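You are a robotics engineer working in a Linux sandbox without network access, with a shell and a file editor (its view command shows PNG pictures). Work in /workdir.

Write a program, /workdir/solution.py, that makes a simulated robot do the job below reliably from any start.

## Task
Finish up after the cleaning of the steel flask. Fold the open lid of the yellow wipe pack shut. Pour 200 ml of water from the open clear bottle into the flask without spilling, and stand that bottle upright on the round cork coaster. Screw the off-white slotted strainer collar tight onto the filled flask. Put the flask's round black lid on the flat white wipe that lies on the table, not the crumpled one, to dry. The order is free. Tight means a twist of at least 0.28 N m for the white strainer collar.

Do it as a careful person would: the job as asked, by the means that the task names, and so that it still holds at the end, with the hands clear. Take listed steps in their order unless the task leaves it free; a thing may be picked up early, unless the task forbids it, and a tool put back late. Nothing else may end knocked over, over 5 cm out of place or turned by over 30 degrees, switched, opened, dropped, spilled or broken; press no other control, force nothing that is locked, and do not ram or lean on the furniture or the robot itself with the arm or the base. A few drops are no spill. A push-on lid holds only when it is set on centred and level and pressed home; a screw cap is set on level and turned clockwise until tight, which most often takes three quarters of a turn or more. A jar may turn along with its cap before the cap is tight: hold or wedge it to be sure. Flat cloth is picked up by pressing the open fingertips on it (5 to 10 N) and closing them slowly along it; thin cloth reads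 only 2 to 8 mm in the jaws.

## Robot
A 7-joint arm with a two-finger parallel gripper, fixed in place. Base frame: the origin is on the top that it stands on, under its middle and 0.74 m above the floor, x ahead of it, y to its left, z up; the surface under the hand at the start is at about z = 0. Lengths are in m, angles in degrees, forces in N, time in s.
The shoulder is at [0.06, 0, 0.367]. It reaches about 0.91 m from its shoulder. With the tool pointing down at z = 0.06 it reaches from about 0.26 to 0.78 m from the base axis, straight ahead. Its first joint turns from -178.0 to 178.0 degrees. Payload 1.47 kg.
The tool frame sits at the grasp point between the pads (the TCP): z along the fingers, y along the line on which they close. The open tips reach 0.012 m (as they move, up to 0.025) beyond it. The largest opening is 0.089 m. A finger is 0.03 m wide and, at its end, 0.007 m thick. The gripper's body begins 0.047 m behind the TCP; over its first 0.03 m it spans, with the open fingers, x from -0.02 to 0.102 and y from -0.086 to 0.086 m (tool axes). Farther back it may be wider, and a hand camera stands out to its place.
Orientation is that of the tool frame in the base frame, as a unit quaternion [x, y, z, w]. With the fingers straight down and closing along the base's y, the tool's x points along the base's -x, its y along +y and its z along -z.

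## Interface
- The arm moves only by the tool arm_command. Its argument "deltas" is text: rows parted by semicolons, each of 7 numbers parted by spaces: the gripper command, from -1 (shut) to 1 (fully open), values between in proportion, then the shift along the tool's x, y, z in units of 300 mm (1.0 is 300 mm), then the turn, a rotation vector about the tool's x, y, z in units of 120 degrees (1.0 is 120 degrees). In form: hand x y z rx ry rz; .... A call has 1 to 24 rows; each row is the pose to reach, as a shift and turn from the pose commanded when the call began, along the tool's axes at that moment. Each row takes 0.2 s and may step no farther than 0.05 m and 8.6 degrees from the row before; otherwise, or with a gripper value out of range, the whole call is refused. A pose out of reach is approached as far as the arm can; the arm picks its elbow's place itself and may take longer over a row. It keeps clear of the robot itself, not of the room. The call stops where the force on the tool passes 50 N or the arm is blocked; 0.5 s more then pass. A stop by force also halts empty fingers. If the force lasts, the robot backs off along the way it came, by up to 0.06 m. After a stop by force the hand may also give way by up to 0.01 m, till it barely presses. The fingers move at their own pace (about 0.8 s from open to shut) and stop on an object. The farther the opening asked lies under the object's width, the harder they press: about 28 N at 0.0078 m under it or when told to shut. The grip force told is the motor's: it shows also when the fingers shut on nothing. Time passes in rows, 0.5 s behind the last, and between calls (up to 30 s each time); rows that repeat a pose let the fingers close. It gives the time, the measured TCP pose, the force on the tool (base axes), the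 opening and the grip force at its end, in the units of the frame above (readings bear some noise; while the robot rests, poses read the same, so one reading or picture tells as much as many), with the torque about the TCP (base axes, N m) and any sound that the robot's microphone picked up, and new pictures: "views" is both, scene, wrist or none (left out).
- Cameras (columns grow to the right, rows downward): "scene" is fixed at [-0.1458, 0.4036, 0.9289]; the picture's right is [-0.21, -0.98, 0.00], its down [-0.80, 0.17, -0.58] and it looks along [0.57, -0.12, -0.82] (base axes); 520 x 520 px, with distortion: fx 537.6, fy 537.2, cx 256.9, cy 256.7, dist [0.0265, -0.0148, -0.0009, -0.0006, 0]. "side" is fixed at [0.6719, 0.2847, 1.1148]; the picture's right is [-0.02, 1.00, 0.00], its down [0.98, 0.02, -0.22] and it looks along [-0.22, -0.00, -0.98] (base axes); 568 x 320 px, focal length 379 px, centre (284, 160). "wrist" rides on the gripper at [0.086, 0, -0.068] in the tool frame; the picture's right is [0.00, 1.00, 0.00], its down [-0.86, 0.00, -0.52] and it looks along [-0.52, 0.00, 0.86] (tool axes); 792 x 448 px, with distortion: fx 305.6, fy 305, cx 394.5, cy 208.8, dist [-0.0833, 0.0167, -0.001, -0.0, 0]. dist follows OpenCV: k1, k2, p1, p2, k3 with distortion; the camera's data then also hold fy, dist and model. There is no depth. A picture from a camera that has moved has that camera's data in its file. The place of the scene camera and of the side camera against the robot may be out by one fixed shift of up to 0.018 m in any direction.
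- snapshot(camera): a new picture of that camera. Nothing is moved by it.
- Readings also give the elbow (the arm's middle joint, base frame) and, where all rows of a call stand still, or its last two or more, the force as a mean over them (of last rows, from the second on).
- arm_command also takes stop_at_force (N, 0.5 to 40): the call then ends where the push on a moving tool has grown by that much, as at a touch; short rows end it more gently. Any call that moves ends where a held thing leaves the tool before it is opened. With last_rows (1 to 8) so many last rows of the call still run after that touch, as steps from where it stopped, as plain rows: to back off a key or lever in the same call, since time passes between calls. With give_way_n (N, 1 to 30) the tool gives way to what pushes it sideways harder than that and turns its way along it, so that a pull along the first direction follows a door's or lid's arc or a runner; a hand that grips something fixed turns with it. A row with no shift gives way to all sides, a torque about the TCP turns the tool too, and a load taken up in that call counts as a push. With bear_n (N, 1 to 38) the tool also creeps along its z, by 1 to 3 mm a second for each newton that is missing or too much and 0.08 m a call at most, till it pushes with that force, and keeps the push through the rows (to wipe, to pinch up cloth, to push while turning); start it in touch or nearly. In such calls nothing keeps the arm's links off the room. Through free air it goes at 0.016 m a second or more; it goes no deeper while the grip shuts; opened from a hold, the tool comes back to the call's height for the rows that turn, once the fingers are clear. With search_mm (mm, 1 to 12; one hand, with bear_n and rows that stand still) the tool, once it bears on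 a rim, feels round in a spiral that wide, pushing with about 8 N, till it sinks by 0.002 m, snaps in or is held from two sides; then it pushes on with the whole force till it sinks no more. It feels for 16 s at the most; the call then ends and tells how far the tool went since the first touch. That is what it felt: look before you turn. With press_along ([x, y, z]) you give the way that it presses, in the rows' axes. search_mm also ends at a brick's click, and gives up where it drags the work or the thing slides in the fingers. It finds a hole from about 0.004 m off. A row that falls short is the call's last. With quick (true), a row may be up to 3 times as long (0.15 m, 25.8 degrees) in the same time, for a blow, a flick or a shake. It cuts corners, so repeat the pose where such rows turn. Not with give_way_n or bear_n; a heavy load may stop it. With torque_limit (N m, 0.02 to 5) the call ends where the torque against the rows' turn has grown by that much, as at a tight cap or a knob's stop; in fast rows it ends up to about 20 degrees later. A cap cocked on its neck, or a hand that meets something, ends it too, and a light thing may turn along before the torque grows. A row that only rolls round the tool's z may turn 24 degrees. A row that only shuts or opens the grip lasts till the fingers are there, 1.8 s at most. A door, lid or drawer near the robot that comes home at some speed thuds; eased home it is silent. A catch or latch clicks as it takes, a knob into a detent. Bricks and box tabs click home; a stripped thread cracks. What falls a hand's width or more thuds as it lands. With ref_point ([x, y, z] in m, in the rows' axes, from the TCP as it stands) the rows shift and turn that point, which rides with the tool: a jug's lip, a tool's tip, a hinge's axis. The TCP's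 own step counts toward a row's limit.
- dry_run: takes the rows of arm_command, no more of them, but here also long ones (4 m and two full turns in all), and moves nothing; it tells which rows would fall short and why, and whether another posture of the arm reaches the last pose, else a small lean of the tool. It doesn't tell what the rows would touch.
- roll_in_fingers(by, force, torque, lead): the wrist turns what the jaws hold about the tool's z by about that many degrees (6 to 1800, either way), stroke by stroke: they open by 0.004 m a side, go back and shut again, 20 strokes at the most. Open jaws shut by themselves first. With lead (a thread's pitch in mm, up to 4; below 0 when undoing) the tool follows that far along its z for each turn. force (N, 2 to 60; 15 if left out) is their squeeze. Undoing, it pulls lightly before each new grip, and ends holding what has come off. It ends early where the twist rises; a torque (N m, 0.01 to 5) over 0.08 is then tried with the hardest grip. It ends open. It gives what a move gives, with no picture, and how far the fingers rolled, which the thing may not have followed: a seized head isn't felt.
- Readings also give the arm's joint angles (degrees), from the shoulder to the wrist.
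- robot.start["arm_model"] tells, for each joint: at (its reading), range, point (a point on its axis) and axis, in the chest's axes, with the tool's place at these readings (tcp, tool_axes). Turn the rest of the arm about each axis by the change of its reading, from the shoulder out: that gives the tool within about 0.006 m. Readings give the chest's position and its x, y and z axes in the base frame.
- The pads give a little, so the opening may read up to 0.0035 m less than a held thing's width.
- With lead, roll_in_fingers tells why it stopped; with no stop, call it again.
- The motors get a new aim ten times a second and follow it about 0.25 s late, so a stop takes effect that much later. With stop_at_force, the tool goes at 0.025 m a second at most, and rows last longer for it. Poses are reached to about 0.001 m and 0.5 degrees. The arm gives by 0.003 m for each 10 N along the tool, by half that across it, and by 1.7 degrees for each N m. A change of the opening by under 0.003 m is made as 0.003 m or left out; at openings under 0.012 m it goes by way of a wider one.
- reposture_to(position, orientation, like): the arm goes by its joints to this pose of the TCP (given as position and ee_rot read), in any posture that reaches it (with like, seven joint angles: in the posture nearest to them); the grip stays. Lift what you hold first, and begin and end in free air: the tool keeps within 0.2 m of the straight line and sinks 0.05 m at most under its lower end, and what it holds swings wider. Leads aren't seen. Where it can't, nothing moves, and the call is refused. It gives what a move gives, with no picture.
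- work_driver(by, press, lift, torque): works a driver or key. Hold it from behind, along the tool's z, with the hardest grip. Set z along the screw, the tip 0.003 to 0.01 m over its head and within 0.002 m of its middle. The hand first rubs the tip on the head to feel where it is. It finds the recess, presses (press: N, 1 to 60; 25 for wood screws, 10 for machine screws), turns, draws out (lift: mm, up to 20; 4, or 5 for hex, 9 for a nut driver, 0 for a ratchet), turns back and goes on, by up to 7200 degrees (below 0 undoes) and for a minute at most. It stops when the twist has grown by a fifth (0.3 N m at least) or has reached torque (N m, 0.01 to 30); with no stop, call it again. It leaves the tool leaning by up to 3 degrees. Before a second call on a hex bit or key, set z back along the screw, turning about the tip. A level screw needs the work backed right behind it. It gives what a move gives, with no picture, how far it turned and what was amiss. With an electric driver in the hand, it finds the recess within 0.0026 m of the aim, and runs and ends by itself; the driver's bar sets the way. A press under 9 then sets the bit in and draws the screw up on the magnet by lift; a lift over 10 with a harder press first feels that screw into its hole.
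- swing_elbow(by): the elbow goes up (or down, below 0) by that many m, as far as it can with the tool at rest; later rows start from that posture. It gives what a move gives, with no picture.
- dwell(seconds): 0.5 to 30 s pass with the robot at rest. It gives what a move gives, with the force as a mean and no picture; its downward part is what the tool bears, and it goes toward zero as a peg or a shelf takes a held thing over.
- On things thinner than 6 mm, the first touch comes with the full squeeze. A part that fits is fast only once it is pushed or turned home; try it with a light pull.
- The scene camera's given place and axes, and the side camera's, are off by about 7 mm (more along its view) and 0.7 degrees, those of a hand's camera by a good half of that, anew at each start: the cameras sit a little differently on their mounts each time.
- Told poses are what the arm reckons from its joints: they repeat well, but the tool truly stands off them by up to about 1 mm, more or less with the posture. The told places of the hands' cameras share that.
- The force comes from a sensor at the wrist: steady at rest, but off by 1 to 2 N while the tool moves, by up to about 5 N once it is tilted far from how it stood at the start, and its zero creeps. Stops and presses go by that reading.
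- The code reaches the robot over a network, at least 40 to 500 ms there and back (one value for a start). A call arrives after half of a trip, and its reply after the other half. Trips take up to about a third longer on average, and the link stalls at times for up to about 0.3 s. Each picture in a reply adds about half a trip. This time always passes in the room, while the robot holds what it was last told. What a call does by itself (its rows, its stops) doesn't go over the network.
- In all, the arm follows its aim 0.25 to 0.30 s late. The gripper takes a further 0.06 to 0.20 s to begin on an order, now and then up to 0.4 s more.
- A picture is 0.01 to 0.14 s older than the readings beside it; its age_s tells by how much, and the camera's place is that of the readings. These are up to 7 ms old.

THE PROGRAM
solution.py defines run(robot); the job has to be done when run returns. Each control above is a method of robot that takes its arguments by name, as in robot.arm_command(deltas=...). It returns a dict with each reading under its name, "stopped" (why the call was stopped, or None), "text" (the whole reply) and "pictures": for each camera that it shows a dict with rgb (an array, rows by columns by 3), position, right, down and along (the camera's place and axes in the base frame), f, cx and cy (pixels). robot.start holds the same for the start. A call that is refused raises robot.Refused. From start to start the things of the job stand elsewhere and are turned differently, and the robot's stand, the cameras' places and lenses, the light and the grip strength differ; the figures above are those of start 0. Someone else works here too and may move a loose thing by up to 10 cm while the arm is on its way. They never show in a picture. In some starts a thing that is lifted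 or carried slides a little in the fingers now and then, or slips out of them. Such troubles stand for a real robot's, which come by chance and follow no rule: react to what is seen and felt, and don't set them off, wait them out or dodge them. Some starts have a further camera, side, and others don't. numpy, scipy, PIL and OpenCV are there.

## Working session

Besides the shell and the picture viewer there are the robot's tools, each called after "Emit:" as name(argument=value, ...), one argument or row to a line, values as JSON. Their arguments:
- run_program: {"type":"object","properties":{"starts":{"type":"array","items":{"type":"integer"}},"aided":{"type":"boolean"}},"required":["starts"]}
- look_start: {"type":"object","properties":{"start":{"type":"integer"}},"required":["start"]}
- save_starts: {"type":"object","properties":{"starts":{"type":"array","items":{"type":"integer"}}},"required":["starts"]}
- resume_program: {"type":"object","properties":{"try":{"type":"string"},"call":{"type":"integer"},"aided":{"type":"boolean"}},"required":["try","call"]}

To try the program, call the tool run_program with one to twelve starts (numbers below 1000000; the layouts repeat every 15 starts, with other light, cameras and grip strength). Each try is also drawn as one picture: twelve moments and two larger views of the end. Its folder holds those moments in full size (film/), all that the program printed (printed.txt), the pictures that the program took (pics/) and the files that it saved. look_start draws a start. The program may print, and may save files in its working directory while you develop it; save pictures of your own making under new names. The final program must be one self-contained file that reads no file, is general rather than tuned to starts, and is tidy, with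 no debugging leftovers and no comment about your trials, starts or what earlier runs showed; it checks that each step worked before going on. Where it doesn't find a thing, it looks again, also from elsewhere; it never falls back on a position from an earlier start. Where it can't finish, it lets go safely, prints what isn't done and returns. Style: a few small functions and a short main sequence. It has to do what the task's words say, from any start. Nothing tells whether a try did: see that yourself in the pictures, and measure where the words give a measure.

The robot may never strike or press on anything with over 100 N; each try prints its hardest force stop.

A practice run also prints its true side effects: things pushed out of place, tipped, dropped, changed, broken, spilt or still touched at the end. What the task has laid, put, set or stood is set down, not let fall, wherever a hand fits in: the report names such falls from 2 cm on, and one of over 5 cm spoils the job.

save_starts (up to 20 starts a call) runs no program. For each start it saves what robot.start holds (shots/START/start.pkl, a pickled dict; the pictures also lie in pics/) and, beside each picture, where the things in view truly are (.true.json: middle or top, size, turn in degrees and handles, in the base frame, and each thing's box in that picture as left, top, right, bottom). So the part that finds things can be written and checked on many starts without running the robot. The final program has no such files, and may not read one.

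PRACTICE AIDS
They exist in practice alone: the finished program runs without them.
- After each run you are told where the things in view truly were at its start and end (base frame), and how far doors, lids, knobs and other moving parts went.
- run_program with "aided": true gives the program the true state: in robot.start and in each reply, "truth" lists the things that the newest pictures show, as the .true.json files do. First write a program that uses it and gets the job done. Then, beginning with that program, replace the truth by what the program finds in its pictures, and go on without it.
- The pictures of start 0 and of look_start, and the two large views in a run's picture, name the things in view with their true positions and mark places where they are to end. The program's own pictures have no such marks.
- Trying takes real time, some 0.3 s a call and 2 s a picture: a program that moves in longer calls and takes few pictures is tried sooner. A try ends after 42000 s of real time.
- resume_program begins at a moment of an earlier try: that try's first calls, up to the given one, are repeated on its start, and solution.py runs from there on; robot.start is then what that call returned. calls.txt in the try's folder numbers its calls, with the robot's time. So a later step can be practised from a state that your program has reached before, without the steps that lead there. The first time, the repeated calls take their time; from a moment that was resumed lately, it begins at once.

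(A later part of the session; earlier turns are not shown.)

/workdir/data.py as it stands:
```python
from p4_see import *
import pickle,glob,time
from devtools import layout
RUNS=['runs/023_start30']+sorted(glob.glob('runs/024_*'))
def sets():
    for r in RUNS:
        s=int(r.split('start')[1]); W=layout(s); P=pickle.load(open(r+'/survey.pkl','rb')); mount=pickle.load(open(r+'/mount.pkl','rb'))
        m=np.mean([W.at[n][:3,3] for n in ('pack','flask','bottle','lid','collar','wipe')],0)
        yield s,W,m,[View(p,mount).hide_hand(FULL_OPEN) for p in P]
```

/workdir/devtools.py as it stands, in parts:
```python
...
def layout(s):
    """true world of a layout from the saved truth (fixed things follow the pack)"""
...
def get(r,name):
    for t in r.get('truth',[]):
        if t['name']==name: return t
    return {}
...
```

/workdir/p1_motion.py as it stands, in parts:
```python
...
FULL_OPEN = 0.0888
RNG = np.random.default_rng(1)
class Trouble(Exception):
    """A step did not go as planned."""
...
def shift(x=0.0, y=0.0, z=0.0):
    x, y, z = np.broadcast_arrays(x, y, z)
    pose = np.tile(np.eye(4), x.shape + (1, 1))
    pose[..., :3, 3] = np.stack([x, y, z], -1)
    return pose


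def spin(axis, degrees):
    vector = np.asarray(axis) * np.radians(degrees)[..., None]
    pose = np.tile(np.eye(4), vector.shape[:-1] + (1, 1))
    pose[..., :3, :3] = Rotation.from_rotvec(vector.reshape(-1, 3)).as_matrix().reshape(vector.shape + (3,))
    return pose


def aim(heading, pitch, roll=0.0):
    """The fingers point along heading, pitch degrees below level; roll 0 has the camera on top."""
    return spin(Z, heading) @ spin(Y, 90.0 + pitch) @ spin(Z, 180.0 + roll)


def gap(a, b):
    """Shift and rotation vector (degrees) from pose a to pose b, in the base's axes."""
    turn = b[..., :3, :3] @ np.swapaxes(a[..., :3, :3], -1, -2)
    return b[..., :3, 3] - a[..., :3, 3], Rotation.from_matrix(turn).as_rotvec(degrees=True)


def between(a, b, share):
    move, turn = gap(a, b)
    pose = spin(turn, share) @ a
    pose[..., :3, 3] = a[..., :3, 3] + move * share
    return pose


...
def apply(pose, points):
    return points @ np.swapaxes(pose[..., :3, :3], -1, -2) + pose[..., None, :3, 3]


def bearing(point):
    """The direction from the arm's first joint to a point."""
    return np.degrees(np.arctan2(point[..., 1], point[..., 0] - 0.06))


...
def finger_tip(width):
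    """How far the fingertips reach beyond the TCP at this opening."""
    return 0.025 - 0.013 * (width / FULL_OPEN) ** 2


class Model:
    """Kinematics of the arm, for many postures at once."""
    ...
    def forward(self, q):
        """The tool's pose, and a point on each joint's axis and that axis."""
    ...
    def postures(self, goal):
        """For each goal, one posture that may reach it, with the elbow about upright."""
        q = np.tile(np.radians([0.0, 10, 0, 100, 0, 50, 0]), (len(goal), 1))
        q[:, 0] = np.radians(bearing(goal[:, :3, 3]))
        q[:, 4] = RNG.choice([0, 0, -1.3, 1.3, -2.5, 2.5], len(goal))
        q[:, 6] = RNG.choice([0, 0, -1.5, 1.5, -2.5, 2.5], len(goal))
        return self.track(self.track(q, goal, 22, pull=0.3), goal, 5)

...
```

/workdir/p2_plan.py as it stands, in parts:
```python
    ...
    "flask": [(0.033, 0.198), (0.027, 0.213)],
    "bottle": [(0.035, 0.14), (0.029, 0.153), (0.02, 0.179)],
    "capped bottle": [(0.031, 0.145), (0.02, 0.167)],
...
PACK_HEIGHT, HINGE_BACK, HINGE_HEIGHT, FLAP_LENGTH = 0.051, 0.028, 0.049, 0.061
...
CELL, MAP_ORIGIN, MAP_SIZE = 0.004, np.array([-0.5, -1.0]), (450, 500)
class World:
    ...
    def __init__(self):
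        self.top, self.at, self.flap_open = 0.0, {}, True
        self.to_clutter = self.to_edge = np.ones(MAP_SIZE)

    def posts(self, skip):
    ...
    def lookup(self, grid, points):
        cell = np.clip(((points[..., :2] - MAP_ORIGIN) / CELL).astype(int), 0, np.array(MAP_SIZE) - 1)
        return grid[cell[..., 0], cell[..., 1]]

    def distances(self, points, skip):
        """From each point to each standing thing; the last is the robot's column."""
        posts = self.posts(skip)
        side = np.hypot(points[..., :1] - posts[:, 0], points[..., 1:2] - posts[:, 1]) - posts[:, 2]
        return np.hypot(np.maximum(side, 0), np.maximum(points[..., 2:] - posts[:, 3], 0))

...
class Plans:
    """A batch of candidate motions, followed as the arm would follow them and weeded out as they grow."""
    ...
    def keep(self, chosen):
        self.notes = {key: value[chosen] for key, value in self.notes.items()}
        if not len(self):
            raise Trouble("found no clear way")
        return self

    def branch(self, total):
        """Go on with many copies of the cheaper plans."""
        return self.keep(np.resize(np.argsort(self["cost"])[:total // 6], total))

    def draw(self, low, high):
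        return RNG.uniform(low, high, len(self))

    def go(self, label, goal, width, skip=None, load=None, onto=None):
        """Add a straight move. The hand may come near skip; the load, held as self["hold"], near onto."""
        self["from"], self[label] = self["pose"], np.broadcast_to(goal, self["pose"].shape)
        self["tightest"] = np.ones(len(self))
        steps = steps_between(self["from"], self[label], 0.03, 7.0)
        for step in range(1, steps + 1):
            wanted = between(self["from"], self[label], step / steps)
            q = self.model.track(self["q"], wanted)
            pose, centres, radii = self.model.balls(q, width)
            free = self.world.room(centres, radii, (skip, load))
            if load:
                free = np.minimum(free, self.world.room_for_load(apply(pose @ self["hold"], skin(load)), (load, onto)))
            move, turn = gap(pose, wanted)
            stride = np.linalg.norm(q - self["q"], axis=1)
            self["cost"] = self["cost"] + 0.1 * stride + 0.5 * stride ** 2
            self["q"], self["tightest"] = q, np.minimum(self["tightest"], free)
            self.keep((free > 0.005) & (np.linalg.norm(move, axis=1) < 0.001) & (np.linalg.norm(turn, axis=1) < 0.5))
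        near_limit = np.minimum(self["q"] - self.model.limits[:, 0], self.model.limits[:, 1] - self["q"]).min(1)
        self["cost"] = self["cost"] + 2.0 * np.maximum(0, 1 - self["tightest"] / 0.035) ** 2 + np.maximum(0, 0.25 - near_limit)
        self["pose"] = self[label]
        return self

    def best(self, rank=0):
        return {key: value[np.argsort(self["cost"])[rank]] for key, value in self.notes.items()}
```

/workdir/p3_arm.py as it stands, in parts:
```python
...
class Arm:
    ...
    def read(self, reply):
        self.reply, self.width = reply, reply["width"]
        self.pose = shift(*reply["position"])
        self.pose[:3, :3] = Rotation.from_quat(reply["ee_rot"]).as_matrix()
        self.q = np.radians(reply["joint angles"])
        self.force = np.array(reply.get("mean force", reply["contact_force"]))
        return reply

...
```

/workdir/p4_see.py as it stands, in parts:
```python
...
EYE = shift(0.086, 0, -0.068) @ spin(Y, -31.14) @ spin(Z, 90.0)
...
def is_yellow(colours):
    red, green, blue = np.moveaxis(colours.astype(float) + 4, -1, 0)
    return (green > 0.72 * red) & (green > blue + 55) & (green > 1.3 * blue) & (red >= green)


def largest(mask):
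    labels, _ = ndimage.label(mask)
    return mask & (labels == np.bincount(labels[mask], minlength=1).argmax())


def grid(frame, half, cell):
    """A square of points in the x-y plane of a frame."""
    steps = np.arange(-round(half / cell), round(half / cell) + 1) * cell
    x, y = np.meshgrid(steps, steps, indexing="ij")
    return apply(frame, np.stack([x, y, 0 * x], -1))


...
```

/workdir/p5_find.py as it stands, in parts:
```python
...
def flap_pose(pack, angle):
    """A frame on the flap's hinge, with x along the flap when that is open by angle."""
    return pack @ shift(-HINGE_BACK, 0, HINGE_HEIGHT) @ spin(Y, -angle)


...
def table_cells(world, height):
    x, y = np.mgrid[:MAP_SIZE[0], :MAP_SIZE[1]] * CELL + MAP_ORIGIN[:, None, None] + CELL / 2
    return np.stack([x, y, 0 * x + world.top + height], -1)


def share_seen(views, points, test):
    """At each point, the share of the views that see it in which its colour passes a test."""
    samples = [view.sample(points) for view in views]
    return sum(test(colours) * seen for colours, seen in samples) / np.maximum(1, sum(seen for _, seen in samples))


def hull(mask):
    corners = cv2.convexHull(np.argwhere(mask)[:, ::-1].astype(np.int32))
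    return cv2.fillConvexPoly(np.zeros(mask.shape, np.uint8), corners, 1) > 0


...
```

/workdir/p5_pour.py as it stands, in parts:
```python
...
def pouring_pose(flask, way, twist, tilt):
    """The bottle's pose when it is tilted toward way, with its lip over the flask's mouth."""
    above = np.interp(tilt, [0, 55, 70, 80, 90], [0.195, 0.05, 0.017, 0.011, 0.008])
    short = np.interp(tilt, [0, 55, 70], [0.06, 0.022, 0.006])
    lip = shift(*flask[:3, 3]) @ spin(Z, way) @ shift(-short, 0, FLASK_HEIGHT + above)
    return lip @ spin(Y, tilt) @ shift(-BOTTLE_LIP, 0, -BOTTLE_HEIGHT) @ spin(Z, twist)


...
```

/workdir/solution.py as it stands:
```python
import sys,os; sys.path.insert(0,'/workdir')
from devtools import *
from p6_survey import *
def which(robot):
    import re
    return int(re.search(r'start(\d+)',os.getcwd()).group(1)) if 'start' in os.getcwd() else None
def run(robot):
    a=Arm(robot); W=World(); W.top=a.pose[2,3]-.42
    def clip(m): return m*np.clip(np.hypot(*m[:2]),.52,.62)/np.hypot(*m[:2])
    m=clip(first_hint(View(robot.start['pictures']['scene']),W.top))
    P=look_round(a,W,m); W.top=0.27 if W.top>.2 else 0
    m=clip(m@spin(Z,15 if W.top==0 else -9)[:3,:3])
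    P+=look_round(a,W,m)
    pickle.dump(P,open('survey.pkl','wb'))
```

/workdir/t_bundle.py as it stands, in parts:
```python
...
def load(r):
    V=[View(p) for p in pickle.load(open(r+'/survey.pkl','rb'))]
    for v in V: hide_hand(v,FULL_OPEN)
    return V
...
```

```bash
cd /workdir && cat runs/007_start3/solution.py; cut -c1-260 runs/007_start3/printed.txt | head -40; cut -c1-300 runs/008_start3/printed.txt | head -12
```

```text
import sys,os; sys.path.insert(0,'/workdir')
from devtools import *
def run(robot):
    here=os.getcwd(); os.chdir('/workdir'); W=layout(3); os.chdir(here)
    st=dict(robot.start); 
    if 'arm_model' not in st: robot.start['arm_model']=pickle.load(open('/workdir/shots/3/start.pkl','rb'))['arm_model']
    a=Arm(robot); M=a.model; a.opening=0
    for k in range(9):
        a.send([shift(0,0,-0.0015)@a.pose]*3,views='scene'); brief(a.reply,k); print('   ',[(t['centre'],t['now']) for t in a.reply['truth'] if 'pack lid' in t['name']])
        if a.force[2]>33: break
    a.go(shift(0,0,0.06)@a.pose); a.grip(0.0888); a.send([a.pose],views='both'); tr(a.reply,'pack')
0 t 30.3 p [0.6246, 0.4634, 0.0805] F [-1.28, -0.92, 2.97] T [-0.01, 0.04, -0.01] w 0.0 ff 21.9 {}
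    [([0.609, 0.474, 0.051], 3.5)]
1 t 31.6 p [0.6247, 0.4635, 0.0804] F [-1.98, -1.43, 4.38] T [-0.06, 0.07, -0.01] w 0.0 ff 21.9 {}
    [([0.609, 0.474, 0.051], 3.4)]
2 t 32.9 p [0.6252, 0.4637, 0.0801] F [-1.99, -1.43, 5.41] T [-0.06, 0.07, -0.02] w 0.0 ff 21.9 {}
    [([0.61, 0.475, 0.051], 3.4)]
3 t 34.2 p [0.6252, 0.4636, 0.08] F [-1.77, -1.73, 7.39] T [-0.08, 0.09, -0.01] w 0.0 ff 22.1 {}
    [([0.61, 0.475, 0.051], 3.2)]
4 t 35.5 p [0.6252, 0.4637, 0.0799] F [-2.59, -2.44, 8.68] T [-0.12, 0.11, -0.02] w 0.0 ff 22.1 {}
    [([0.61, 0.475, 0.051], 3.2)]
5 t 36.7 p [0.6257, 0.4641, 0.0797] F [-3.24, -2.85, 10.92] T [-0.16, 0.13, -0.01] w 0.0 ff 22.1 {}
    [([0.61, 0.475, 0.051], 3.0)]
6 t 38.0 p [0.6266, 0.4651, 0.0797] F [-3.55, -3.07, 12.17] T [-0.16, 0.17, -0.01] w 0.0 ff 22.0 {}
    [([0.611, 0.476, 0.051], 2.9)]
7 t 39.4 p [0.6268, 0.4653, 0.0796] F [-2.76, -2.54, 13.65] T [-0.15, 0.15, 0.01] w 0.0 ff 21.9 {}
    [([0.611, 0.476, 0.051], 2.9)]
8 t 40.6 p [0.6268, 0.4653, 0.0795] F [-2.99, -2.9, 14.95] T [-0.18, 0.16, -0.01] w 0.0 ff 21.6 {}
    [([0.611, 0.476, 0.051], 2.8)]
Traceback (most recent call last):
  File "solution.py", line 11, in run
    a.go(shift(0,0,0.06)@a.pose); a.grip(0.0888); a.send([a.pose],views='both'); tr(a.reply,'pack')
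    ~~~~^^^^^^^^^^^^^^^^^^^^^^^^
  File "/workdir/p3_arm.py", line 43, in go
    raise Trouble("the arm fell short of its goal")
p1_motion.Trouble: the arm fell short of its goal
10 t 31.3 p [0.6256, 0.4639, 0.0798] F [-2.6, -2.28, 8.33] T [-0.14, 0.13, 0.0] w 0.0 ff 22.0 {}
    [([0.61, 0.475, 0.051], 3.1)]
18 t 33.6 p [0.6274, 0.4655, 0.079] F [-4.04, -3.63, 16.26] T [-0.22, 0.22, -0.01] w 0.0 ff 21.5 {}
    [([0.612, 0.477, 0.051], 1.9)]
24 t 35.9 p [0.628, 0.4662, 0.0773] F [-5.83, -4.93, 22.44] T [-0.27, 0.3, -0.02] w 0.0 ff 22.6 {'heard': 'click'}
    [([0.613, 0.477, 0.05], -0.0)]
30 t 38.1 p [0.6298, 0.4675, 0.0774] F [-6.74, -5.55, 28.47] T [-0.28, 0.34, -0.01] w 0.0 ff 21.3 {}
    [([0.615, 0.479, 0.05], -0.0)]
36 t 40.4 p [0.6317, 0.4693, 0.0773] F [-7.57, -6.07, 34.81] T [-0.37, 0.41, -0.01] w 0.0 ff 21.7 {}
    [([0.617, 0.48, 0.05], -0.0)]
t: 40.4
position: [0.6317, 0.4693, 0.0773]
```

```bash
cd /workdir && cat runs/006_start3/solution.py; cut -c1-200 runs/006_start3/printed.txt | head -24
```

```text
import sys,os; sys.path.insert(0,'/workdir')
from devtools import *
def run(robot):
    here=os.getcwd(); os.chdir('/workdir'); W=layout(3); os.chdir(here)
    a=Arm(robot); M=a.model
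    def start(goal,**notes):
        q=M.postures(goal); P=Plans(M,W,q,**notes); ok=np.linalg.norm(gap(P['pose'],goal)[0],axis=1)<1e-3
        P['cost']=0.3*np.abs(q[:,4])+0.3*np.abs(q[:,6])
        return P.keep(ok)
    # profile pictures
    n=2000
    for name in ('flask',):
        h=RNG.uniform(-90,120,n)
        view=W.at[name]@spin(Z,h)@shift(-0.12,0,0.17)@aim(0.,RNG.uniform(0,10,n))
        P=start(shift(0,0,0.25)@view,view=view).go('a',shift(0,0,0.25)@view[0],0.0888) if 0 else start(shift(0,0,0.25)@view,view=view)
        b=P.go('view',P['view'],0.0888).best(); print(b['tightest'])
        a.reposture(b['first_q']); a.go(b['view']); a.picture(); a.go(shift(0,0,0.25)@a.pose)
    # pack lid
    n=400; hinge=W.at['pack']@shift(-HINGE_BACK,0,HINGE_HEIGHT)
    R=aim(RNG.uniform(-180,180,n),RNG.uniform(80,90,n))@shift(0,0,-0.025)
    def tip(ang,r,up=0): return shift(*(hinge@(r*np.cos(np.radians(ang)),0,r*np.sin(np.radians(ang))+up,1))[:3])
    P=start(tip(140,0.055,0.3)@R,R=R); P.go('down',tip(140,0.055)@P['R'],0.0,skip=('pack',)); b=P.best()
    a.reposture(b['first_q']); a.picture(); a.grip(0.0); a.go(b['down']); brief(a.reply)
    for ang in (120,100,80,60,40):
        a.move(tip(ang,0.046,0.004)@b['R'],0.5,views='scene'); brief(a.reply,ang); tr(a.reply,'pack lid')
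    a.move(tip(20,0.052,0.004)@b['R'],0.5,views='scene'); brief(a.reply); tr(a.reply,'pack lid')
    for f in (3,3,5,8):
        a.move(shift(0,0,-0.03)@a.pose,0.3,stop_at_force=f,views='scene'); brief(a.reply,f); tr(a.reply,'pack')
    a.go(shift(0,0,0.1)@a.pose); a.grip(0.0888); a.send([a.pose],views='both'); tr(a.reply,'pack'); a.go(shift(0,0,0.2)@a.pose)
    # collar
    g=W.at['collar']@shift(0,0,0.027)@aim(RNG.uniform(-180,180,n),np.full(n,90.))
    P=start(shift(0,0,0.33)@g,g=g); P.go('g',P['g'],0.08,skip=('collar',)); b=P.best(); print(b['tightest'],np.degrees(b['q']))
    a.reposture(b['first_q']); a.grip(0.08); a.go(shift(0,0,0.08)@b['g']); a.picture(); a.go(b['g']); print(a.rest(2)); a.grip(0.0); brief(a.reply,'grip')
    a.go(shift(0,0,0.25)@a.pose); print(a.rest(2)); a.picture()
    over=W.at['flask']@shift(0,0,0.213+0.027+0.015); over[:3,:3]=a.pose[:3,:3]
    a.go(shift(0,0,0.02)@over,over); a.send([a.pose],views='both'); tr(a.reply,'collar','steel flask')
    a.move(shift(0,0,-0.05)@a.pose,0.3,stop_at_force=5,views='both'); brief(a.reply,'seat'); tr(a.reply,'collar','steel flask')
0.041013732663942426
 t 19.6 p [0.5397, 0.4978, 0.1086] F [-0.2, -0.1, -0.1] T [0.02, -0.02, -0.01] w 0.0 ff 22.8 {}
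120 t 20.8 p [0.5576, 0.4917, 0.1175] F [-0.3, 0.0, 0.0] T [0.01, -0.04, -0.02] w 0.0 ff 23.2 {}
    {'name': 'wipe pack lid', 'centre': [0.579, 0.486, 0.078], 'handles': [[0.574, 0.488, 0.11]], 'moves': 'turns', 'axis': [-0.39, -0.92, 0.0], 'pivot': [0.582, 0.485, 0.049], 'now': 97.0, 'shut_open
100 t 22.1 p [0.5718, 0.4856, 0.123] F [0.3, -0.2, 0.0] T [0.03, 0.04, 0.0] w 0.0 ff 23.1 {}
    {'name': 'wipe pack lid', 'centre': [0.585, 0.484, 0.078], 'handles': [[0.589, 0.482, 0.11]], 'moves': 'turns', 'axis': [-0.39, -0.92, 0.0], 'pivot': [0.582, 0.485, 0.049], 'now': 82.1, 'shut_open
80 t 23.4 p [0.5858, 0.4787, 0.1228] F [0.0, -0.1, -0.2] T [0.02, 0.0, -0.01] w 0.0 ff 22.4 {}
    {'name': 'wipe pack lid', 'centre': [0.592, 0.481, 0.076], 'handles': [[0.602, 0.476, 0.106]], 'moves': 'turns', 'axis': [-0.39, -0.92, 0.0], 'pivot': [0.582, 0.485, 0.049], 'now': 67.7, 'shut_ope
60 t 24.7 p [0.6003, 0.474, 0.1178] F [-0.2, -0.1, 0.2] T [0.02, -0.02, 0.0] w 0.0 ff 23.5 {}
    {'name': 'wipe pack lid', 'centre': [0.598, 0.478, 0.072], 'handles': [[0.616, 0.471, 0.098]], 'moves': 'turns', 'axis': [-0.39, -0.92, 0.0], 'pivot': [0.582, 0.485, 0.049], 'now': 51.8, 'shut_ope
40 t 25.9 p [0.6111, 0.4686, 0.1066] F [-0.3, -0.1, 0.1] T [0.01, -0.02, -0.02] w 0.0 ff 22.5 {}
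    {'name': 'wipe pack lid', 'centre': [0.603, 0.476, 0.066], 'handles': [[0.627, 0.466, 0.086]], 'moves': 'turns', 'axis': [-0.39, -0.92, 0.0], 'pivot': [0.582, 0.485, 0.049], 'now': 36.1, 'shut_ope
 t 27.2 p [0.6246, 0.4636, 0.0963] F [-0.2, 0.1, 0.2] T [0.0, -0.02, -0.02] w 0.0 ff 22.9 {}
    {'name': 'wipe pack lid', 'centre': [0.607, 0.475, 0.06], 'handles': [[0.634, 0.463, 0.072]], 'moves': 'turns', 'axis': [-0.39, -0.92, 0.0], 'pivot': [0.582, 0.485, 0.049], 'now': 21.2, 'shut_open
3 t 29.0 p [0.6248, 0.4633, 0.0807] F [0.2, 0.3, 0.9] T [0.03, -0.02, -0.01] w 0.0 ff 22.6 {'stopped': "stopped in row 4: the force on the tool changed by as much as was asked; the commanded pose now 
    {'name': 'wipe pack lid', 'centre': [0.609, 0.474, 0.051], 'handles': [[0.639, 0.462, 0.054]], 'moves': 'turns', 'axis': [-0.39, -0.92, 0.0], 'pivot': [0.583, 0.486, 0.049], 'now': 3.7, 'shut_open
    {'name': 'wet wipe pack', 'centre': [0.608, 0.475, 0.026], 'yaw': 67.0, 'tilt': 0, 'foot_top_z': [0.0, 0.051]}
3 t 30.2 p [0.6248, 0.4631, 0.0806] F [-0.3, -0.3, 1.2] T [0.0, 0.02, 0.0] w 0.0 ff 22.6 {'stopped': "stopped in row 2: the force on the tool changed by as much as was asked; the commanded pose now li
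    {'name': 'wipe pack lid', 'centre': [0.61, 0.475, 0.051], 'handles': [[0.639, 0.462, 0.054]], 'moves': 'turns', 'axis': [-0.39, -0.92, 0.0], 'pivot': [0.583, 0.486, 0.049], 'now': 3.7, 'shut_open'
    {'name': 'wet wipe pack', 'centre': [0.609, 0.475, 0.026], 'yaw': 67.0, 'tilt': 0, 'foot_top_z': [0.0, 0.051]}
5 t 31.4 p [0.6243, 0.4634, 0.0805] F [-1.0, -0.9, 1.9] T [-0.02, 0.0, -0.02] w 0.0 ff 22.1 {'stopped': "stopped in row 2: the force on the tool changed by as much as was asked; the commanded pose now
    {'name': 'wipe pack lid', 'centre': [0.611, 0.476, 0.051], 'handles': [[0.64, 0.463, 0.054]], 'moves': 'turns', 'axis': [-0.39, -0.92, 0.0], 'pivot': [0.584, 0.487, 0.049], 'now': 3.6, 'shut_open'
    {'name': 'wet wipe pack', 'centre': [0.61, 0.476, 0.026], 'yaw': 67.0, 'tilt': 0, 'foot_top_z': [0.0, 0.051]}
8 t 32.8 p [0.625, 0.4635, 0.0804] F [-1.2, -0.8, 2.5] T [-0.03, 0.05, -0.02] w 0.0 ff 23.1 {'stopped': "stopped in row 3: the force on the tool changed by as much as was asked; the commanded pose now
```

```bash
cd /workdir && mkdir -p old && mv p5_pour.py p6_survey.py old/ && python3 - <<'E'
s=open('p2_plan.py').read()
s=s.replace('''    "bottle": [(0.035''','''    "closed flask": [(0.033, 0.24)],
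    "bottle": [(0.035''')
s=s.replace('''        self.to_clutter = self.to_edge = np.ones(MAP_SIZE)
''','''        self.to_clutter = self.to_edge = self.table = np.ones(MAP_SIZE)

    def __getitem__(self, name):
        if name not in self.at:
            raise Trouble(f"the {name} was not found")
        return self.at[name]
''')
s=s.replace('''        self["cost"] = self["cost"] + 2.0 * np.maximum''','''        self["cost"] = self["cost"] + 2.0 * np.maximum''')
s=s.replace('''        return self.keep(np.resize(np.argsort(self["cost"])[:total // 6], total))''','''        return self.keep(np.resize(np.argsort(self["cost"])[:total // 4], total))''')
open('p2_plan.py','w').write(s)
s=open('p4_see.py').read()
s=s.replace('''    return (green > 0.72 * red) & (green > blue + 55) & (green > 1.3 * blue) & (red >= green)''','''    return (1.85 * green > red + blue + 10) & (red > 0.95 * green)''')
open('p4_see.py','w').write(s)
E
cat > p6_moves.py <<'E'
from p5_find import *
from collections import namedtuple
# ---------------------------------------------------------------- planning the moves

SAFE, TRIES = 0.40, 1200
BOTTLE_HEIGHT, BOTTLE_LIP, FLASK_HEIGHT, COASTER_HEIGHT = 0.179, 0.016, 0.213, 0.006
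COLLAR_SEAT, PALM = 0.202, 0.047
# Where the camera goes from the middle of the things (ahead, aside), its roll, and how far ahead it is aimed.
LOOKOUTS = ((-0.15, 0.06, -90, -0.22), (-0.06, 0.16, -50, -0.02), (-0.18, 0.0, 0, 0.0),
            (0.05, 0.0, 0, 0.0), (-0.06, -0.16, 50, -0.02), (-0.15, -0.06, 90, -0.22))
# How a thing is taken: the grasp point's height, the range of the tool's pitch, and the thing's width there.
Grasp = namedtuple("Grasp", "thing height pitches width")
BY_BODY, BY_NECK = Grasp("bottle", 0.105, (29, 35), 0.066), Grasp("bottle", 0.183, (10, 90), 0.037)
LID, COLLAR = Grasp("lid", 0.02, (60, 90), 0.072), Grasp("collar", 0.027, (90, 90), 0.063)
FLASK, CLOSED_FLASK = Grasp("flask", 0.16, (10, 30), 0.063), Grasp("closed flask", 0.16, (10, 30), 0.063)


def looking(arm, world, middle, ahead, aside, roll, aimed):
    """Plans for one view of the things from above."""
    frame, nearer = shift(*middle[:2], world.top) @ spin(Z, bearing(middle)), np.linspace(-0.1, 0.25, 200)
    eye = frame @ shift(ahead - nearer, aside, 0.5)
    along = (frame @ (aimed, 0, 0.08, 1) - eye[:, :, 3])[:, :3]
    right = np.cross(along, (frame @ spin(Z, roll))[:3, 0])
    axes = np.stack([right, np.cross(along, right), along], -1)
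    eye[:, :3, :3] = axes / np.linalg.norm(axes, axis=1, keepdims=True)
    goal = eye @ np.linalg.inv(EYE)
    plans = Plans(arm.model, world, arm.model.postures(goal), nearer=nearer).go("look", goal, FULL_OPEN)
    plans["cost"] += 10 * np.abs(plans["nearer"]) + 0.2 * np.abs(plans["q"][:, [1, 2, 4]]).sum(1)
    return plans


def starting(arm, world, near, heading, /, **notes):
    """Plans that begin at random poses high above the things, on the way to given ones."""
    high = near[:, :3, 3] * RNG.uniform(0.5, 1.0, (len(near), 1))
    high[:, 2] = world.top + SAFE
    goal = shift(*high.T) @ aim(heading, RNG.uniform(10, 90, len(near)))
    plans = Plans(arm.model, world, arm.model.postures(goal), **notes)
    return plans.keep(np.linalg.norm(gap(plans["pose"], goal)[0], axis=1) < 0.002)


def drawn_in(poses, by):
    """The poses moved toward the robot."""
    toward = spin(Z, bearing(poses[:, :3, 3]))[:, :3, 0] * -by[:, None]
    return shift(*toward.T) @ poses


def grasping(arm, world, grasp, lifts):
    foot = shift(*world[grasp.thing][:3, 3])
    heading, pitch = bearing(foot[:3, 3]) + RNG.uniform(-130, 130, TRIES), RNG.uniform(*grasp.pitches, TRIES)
    lowest = 0.004 + finger_tip(grasp.width) * np.sin(np.radians(pitch)) + 0.015 * np.cos(np.radians(pitch))
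    back = 0.006 * (grasp.pitches[1] < 45)
    pose = foot @ shift(z=np.maximum(grasp.height, lowest)) @ aim(heading, pitch) @ shift(z=-back)
    plans = starting(arm, world, pose, heading, grasp=pose, heading=heading, pitch=pitch,
                     hold=np.linalg.inv(pose) @ foot @ spin(Z, heading))
    plans["cost"] += (90 - plans["pitch"]) * (0.1 if grasp is LID else 0.005)
    before = plans["grasp"] @ shift(z=-0.06)
    plans.go("over", drawn_in(shift(z=plans.draw(0.08, 0.17)) @ before, plans.draw(0, 0.06)), FULL_OPEN)
    plans.go("before", plans["grasp"] @ shift(z=-0.06), FULL_OPEN)
    plans.go("grasp", plans["grasp"], FULL_OPEN, skip=grasp.thing).branch(TRIES // 2)
    plans.go("off", shift(z=0.04) @ plans["grasp"], grasp.width, load=grasp.thing)
    lifted = drawn_in(shift(z=plans.draw(*lifts)) @ plans["grasp"], np.maximum(0, plans.draw(-0.05, 0.05)))
    return plans.go("lifted", lifted, grasp.width, load=grasp.thing)


def leaving(plans, skip):
    plans.go("away", plans["pose"] @ shift(z=-0.06), FULL_OPEN, skip=skip).branch(TRIES // 4)
    rise = np.maximum(0.03, plans.world.top + SAFE - plans.draw(0, 0.1) - plans["pose"][:, 2, 3])
    up = drawn_in(shift(z=rise) @ plans["pose"], plans.draw(-0.05, 0.25)) @ spin(Y, plans.draw(-10, 30))
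    return plans.go("up", up, FULL_OPEN)


def placing(plans, grasp, spots):
    """Go on to set the held thing down at one of the spots, the first ones being liked best."""
    plans.branch(TRIES)
    choice = RNG.integers(len(spots), size=TRIES)
    turn = bearing(spots[choice]) + plans.draw(-150, 150) * plans.draw(0, 1)
    plans["down"] = shift(*spots[choice].T) @ spin(Z, turn) @ np.linalg.inv(plans["hold"])
    plans["above"] = shift(z=plans.draw(0.05, 0.24)) @ plans["down"]
    plans["cost"] += choice / len(spots)
    via = between(plans["pose"], plans["above"], 0.5)
    via[:, 2, 3] = np.maximum(plans["pose"][:, 2, 3], plans["above"][:, 2, 3])
    plans.go("via", drawn_in(via, plans.draw(-0.12, 0.12) * plans.draw(0, 1)), grasp.width, load=grasp.thing)
    plans.go("above", plans["above"], grasp.width, load=grasp.thing)
    plans.go("down", plans["down"], grasp.width, load=grasp.thing)
    return leaving(plans, grasp.thing)


def pouring_pose(flask, way, twist, tilt):
    """The bottle's pose when it is tilted toward way, with its lip over the flask's mouth."""
    above = np.interp(tilt, [0, 45, 55, 70, 80, 90], [0.215, 0.165, 0.05, 0.017, 0.011, 0.008])
    short = np.interp(tilt, [0, 45, 55, 70], [0.06, 0.03, 0.022, 0.006])
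    lip = shift(*flask[:3, 3]) @ spin(Z, way) @ shift(-short, 0, FLASK_HEIGHT + above)
    return lip @ spin(Y, tilt) @ shift(-BOTTLE_LIP, 0, -BOTTLE_HEIGHT) @ spin(Z, twist)


def pouring(arm, world):
    """The bottle is tilted sideways, so that its weight can't turn it between the pads, and is then put back."""
    plans = grasping(arm, world, BY_BODY, (0.225, 0.24)).branch(TRIES)
    plans["twist"] = plans.draw(62, 80) * np.sign(plans.draw(-1, 1))
    plans["way"] = plans["heading"] + plans.draw(-120, 120) - plans["twist"]
    for tilt in (0, 45, 55, 70, 96, 70, 55, 45, 0):
        bottle = pouring_pose(world["flask"], plans["way"], plans["twist"], tilt)
        plans.go("tilted", bottle @ np.linalg.inv(plans["hold"]), BY_BODY.width, load="bottle", onto="flask")
    for label in ("lifted", "off", "grasp"):
        plans.go(label, plans[label], BY_BODY.width, load="bottle")
    return leaving(plans, "bottle")


def screwing(plans, flask, load):
    """Go on to the flask's top: a place to look from, the collar's seat, and the palm on the collar."""
    plans.branch(TRIES // 2)
    plans["seat"] = shift(*flask[:3, 3]) @ shift(z=COLLAR_SEAT + COLLAR.height) @ aim(bearing(flask[:3, 3]) + plans.draw(-60, 60), 90.0)
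    plans.go("peek", shift(z=0.045) @ plans["seat"] @ shift(x=-0.06), FULL_OPEN, load=load)
    plans.go("above", shift(z=0.03) @ plans["seat"], FULL_OPEN, load=load)
    skip = "flask" if load else "closed flask"
    plans.go("palm", shift(z=-0.043) @ plans["seat"], FULL_OPEN, skip=skip)
    plans.go("clear", shift(z=0.03) @ plans["seat"], FULL_OPEN, skip=skip)
    rise = drawn_in(shift(z=plans.draw(0.04, 0.1)) @ plans["pose"], plans.draw(0.05, 0.2)) @ spin(Y, plans.draw(0, 30))
    return plans.go("up", rise, FULL_OPEN, skip=skip)


def reached_from_above(model, spots):
    """Whether the hand can work on a flask that stands at each spot, with some reach to spare."""
    goal = drawn_in(shift(*spots.T), np.full(len(spots), -0.012)) @ shift(z=COLLAR_SEAT + COLLAR.height + 0.03) @ aim(bearing(spots), 90.0)
    reached = model.forward(model.postures(np.repeat(goal, 6, 0)))[0]
    move, turn = gap(reached, np.repeat(goal, 6, 0))
    return (np.linalg.norm(move, axis=1) + 0.002 * np.linalg.norm(turn, axis=1) < 0.001).reshape(-1, 6).any(1)


def nearer_spots(model, world):
    """Free spots for the flask that the hand reaches from above, nearest first."""
    spots = grid(world["flask"], 0.36, 0.02).reshape(-1, 3)
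    free = np.minimum(world.distances(spots, ("flask",)).min(1) - 0.03, world.lookup(world.to_clutter, spots))
    spots = spots[(free > 0.05) & (world.lookup(world.to_rim, spots) > 0.08)]
    spots = spots[reached_from_above(model, spots)] if len(spots) else spots
    if not len(spots):
        raise Trouble("there is no free spot for the flask")
    return spots[np.argsort(np.linalg.norm(spots - world["flask"][:3, 3], axis=1))[:30]]


def fingertip_path(pack, angle):
    """Where the shut fingertips go to fold the flap down: behind it, round the hinge, and over its catch."""
    start = flap_pose(pack, 0.0) @ shift(min(FLAP_LENGTH * np.cos(np.radians(angle)), 0) - 0.028, 0, 0.032)
    arc = [shift(z=0.004) @ flap_pose(pack, turn) @ shift(0.052 if turn == 20 else 0.046) for turn in range(120, 10, -20)]
    return [shift(*pose[:3, 3]) for pose in [start] + arc]


def folding(arm, world):
    path = fingertip_path(world["pack"], world.flap)
    heading, pitch = bearing(path[0][:3, 3]) + RNG.uniform(-120, 120, TRIES), RNG.uniform(55, 90, TRIES)
    hand = aim(heading, pitch) @ shift(z=-finger_tip(0.0))
    plans = starting(arm, world, path[0] @ hand, heading, hand=hand, pitch=pitch)
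    plans["cost"] += (90 - plans["pitch"]) * 0.1
    plans.go("over", drawn_in(shift(z=plans.draw(0.1, 0.15)) @ path[0] @ plans["hand"], plans.draw(0, 0.08)), FULL_OPEN)
    plans.go("before", shift(z=0.045) @ path[0] @ plans["hand"], 0.0, skip="pack")
    for tip in path + [shift(z=-0.02) @ path[-1]]:
        plans.go("tip", tip @ plans["hand"], 0.0, skip="pack")
    return leaving(plans, "pack")
E
cat > t_plan.py <<'E'
from devtools import *
from p6_moves import *
import sys,time,types,os
from data import sets
if not os.path.exists('v/maps.pkl'):
    M={}
    for s,T,m,V in sets():
        if s in (30,32):
            V=V[6:]; cells=table_cells(T,0); bare=share_seen(V,cells,is_table); table=hull(largest(ndimage.binary_opening(bare>.6,iterations=3)))
            cl=ndimage.binary_opening(table&(bare==0))
            for n in T.at:
                if n!='pack': cl&=np.linalg.norm(cells-T.at[n][:3,3],axis=-1)>{'wipe':.11,'coaster':.065}.get(n,.05)
            if s==30: cl&=np.hypot(cells[...,0],cells[...,1])>.27
            M[T.top]=(T.at['pack'],table,cl)
    pickle.dump(M,open('v/maps.pkl','wb'))
M=pickle.load(open('v/maps.pkl','rb'))
def world(s):
    W=layout(s); W.flap=115; p0,table,cl=M[W.top]; cells=table_cells(W,0); src=apply(p0@np.linalg.inv(W.at['pack']),cells)
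    W.table=W.lookup(table,src); W.to_clutter=ndimage.distance_transform_edt(~W.lookup(cl,src))*CELL
    W.to_rim=ndimage.distance_transform_edt(W.table)*CELL
    W.to_edge=ndimage.distance_transform_edt(hull(W.table|(np.hypot(cells[...,0],cells[...,1])<.3)))*CELL+float(os.environ.get('EDGE',0))
    return W
def tryit(tag,f,*keys):
    t=time.time()
    try:
        P=f(); b=P.best(); print(f'{tag} {len(P)} c{b["cost"]:.1f}',*[f'{k[0]}{b[k]:.0f}' for k in keys],f'{time.time()-t:.0f}s',end=' | ',flush=True); return b
    except Trouble as e:
        import traceback; fr=[x for x in traceback.extract_tb(e.__traceback__) if 'p6_' in x.filename][-1]
        print(tag,'FAIL',fr.name,fr.lineno,end=' | ',flush=True)
if __name__=='__main__':
  for s in map(int,sys.argv[1:]):
    W=world(s); a=types.SimpleNamespace(model=Model(pickle.load(open(f'shots/{s}/start.pkl','rb')))); print(s,end=': ')
    tryit('fold',lambda:folding(a,W),'pitch'); W.flap_open=False
    tryit('lid',lambda:placing(grasping(a,W,LID,(.05,.23)),LID,W['wipe'][None,:3,3]),'pitch'); W.at['lid']=W['wipe']
    tryit('pour',lambda:pouring(a,W),'twist')
    tryit('coaster',lambda:placing(grasping(a,W,BY_NECK,(.05,.23)),BY_NECK,W['coaster'][None,:3,3]+.006*Z),'pitch'); W.at['bottle']=W['coaster']
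    if not reached_from_above(a.model,W['flask'][None,:3,3])[0]:
        b=tryit('MOVE',lambda:placing(grasping(a,W,FLASK,(.05,.2)),FLASK,nearer_spots(a.model,W)),'pitch')
        if b: old=W['flask']; W.at['flask']=shift(*(b['down']@b['hold'])[:3,3]); print((W['flask']-old)[:2,3].round(2),end=' ')
    tryit('collar',lambda:screwing(grasping(a,W,COLLAR,(.225,.25)),W['flask'],'collar'))
    print()
E
(python3 t_plan.py 0 1 2 3 4 5 6 > v/a.txt 2>&1 & python3 t_plan.py 7 8 9 10 11 12 13 14 > v/b.txt 2>&1; wait; cat v/a.txt v/b.txt)
```

```text
0: fold 258 c1.3 p88 2s | lid 235 c4.7 p82 4s | pour 281 c4.7 t66 5s | coaster 201 c1.1 p87 2s | collar 599 c5.6 2s | 
1: fold 256 c1.8 p84 1s | lid 275 c2.3 p87 4s | pour 175 c3.8 t-63 4s | coaster FAIL placing 83 | collar FAIL grasping 62 | 
2: fold 233 c2.0 p81 1s | lid 289 c1.5 p90 4s | pour 280 c4.6 t63 6s | coaster FAIL placing 84 | collar FAIL grasping 58 | 
3: fold 260 c1.2 p88 2s | lid 230 c6.5 p86 2s | pour 267 c4.3 t63 4s | coaster 286 c0.5 p89 5s | collar 600 c1.0 3s | 
4: fold 264 c1.0 p89 2s | lid 262 c4.8 p74 3s | pour 262 c5.5 t64 4s | coaster 228 c0.7 p90 3s | collar FAIL grasping 58 | 
5: fold 258 c1.3 p87 2s | lid 268 c5.6 p83 2s | pour 277 c4.4 t62 4s | coaster 114 c1.8 p74 3s | collar 600 c1.4 2s | 
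6: fold 270 c1.7 p84 1s | lid 273 c2.4 p85 3s | pour 272 c3.9 t62 4s | coaster FAIL placing 83 | collar FAIL grasping 62 | 
7: fold 229 c2.4 p77 1s | lid 270 c1.5 p90 5s | pour 300 c4.9 t-65 6s | coaster FAIL placing 83 | MOVE 219 c0.7 p23 5s | [-0.02 -0.  ] collar FAIL grasping 58 | 
8: fold 270 c1.8 p84 1s | lid 289 c2.1 p89 4s | pour 276 c4.0 t-64 5s | coaster FAIL placing 83 | MOVE 282 c0.8 p21 5s | [-0.18 -0.06] collar FAIL grasping 62 | 
9: fold 234 c3.2 p72 1s | lid 189 c1.7 p89 3s | pour 241 c4.0 t62 5s | coaster FAIL placing 83 | collar FAIL grasping 62 | 
10: fold 259 c1.9 p83 1s | lid 290 c1.5 p89 4s | pour 204 c4.1 t-66 6s | coaster FAIL placing 82 | collar FAIL grasping 62 | 
11: fold 252 c1.0 p90 2s | lid 248 c3.4 p90 3s | pour 235 c6.4 t63 4s | coaster 170 c0.7 p79 2s | collar 600 c5.7 2s | 
12: fold 261 c1.4 p88 2s | lid 243 c5.2 p86 3s | pour 289 c5.3 t-63 5s | coaster 203 c1.3 p85 2s | collar 534 c4.7 3s | 
13: fold 260 c0.9 p90 2s | lid 242 c4.3 p74 3s | pour 279 c8.4 t-62 5s | coaster 160 c1.1 p57 4s | collar 597 c1.0 3s | 
14: fold 267 c1.6 p86 2s | lid FAIL leaving 66 | pour 276 c4.5 t64 4s | coaster 184 c1.5 p89 2s | collar 600 c1.2 2s | 
```

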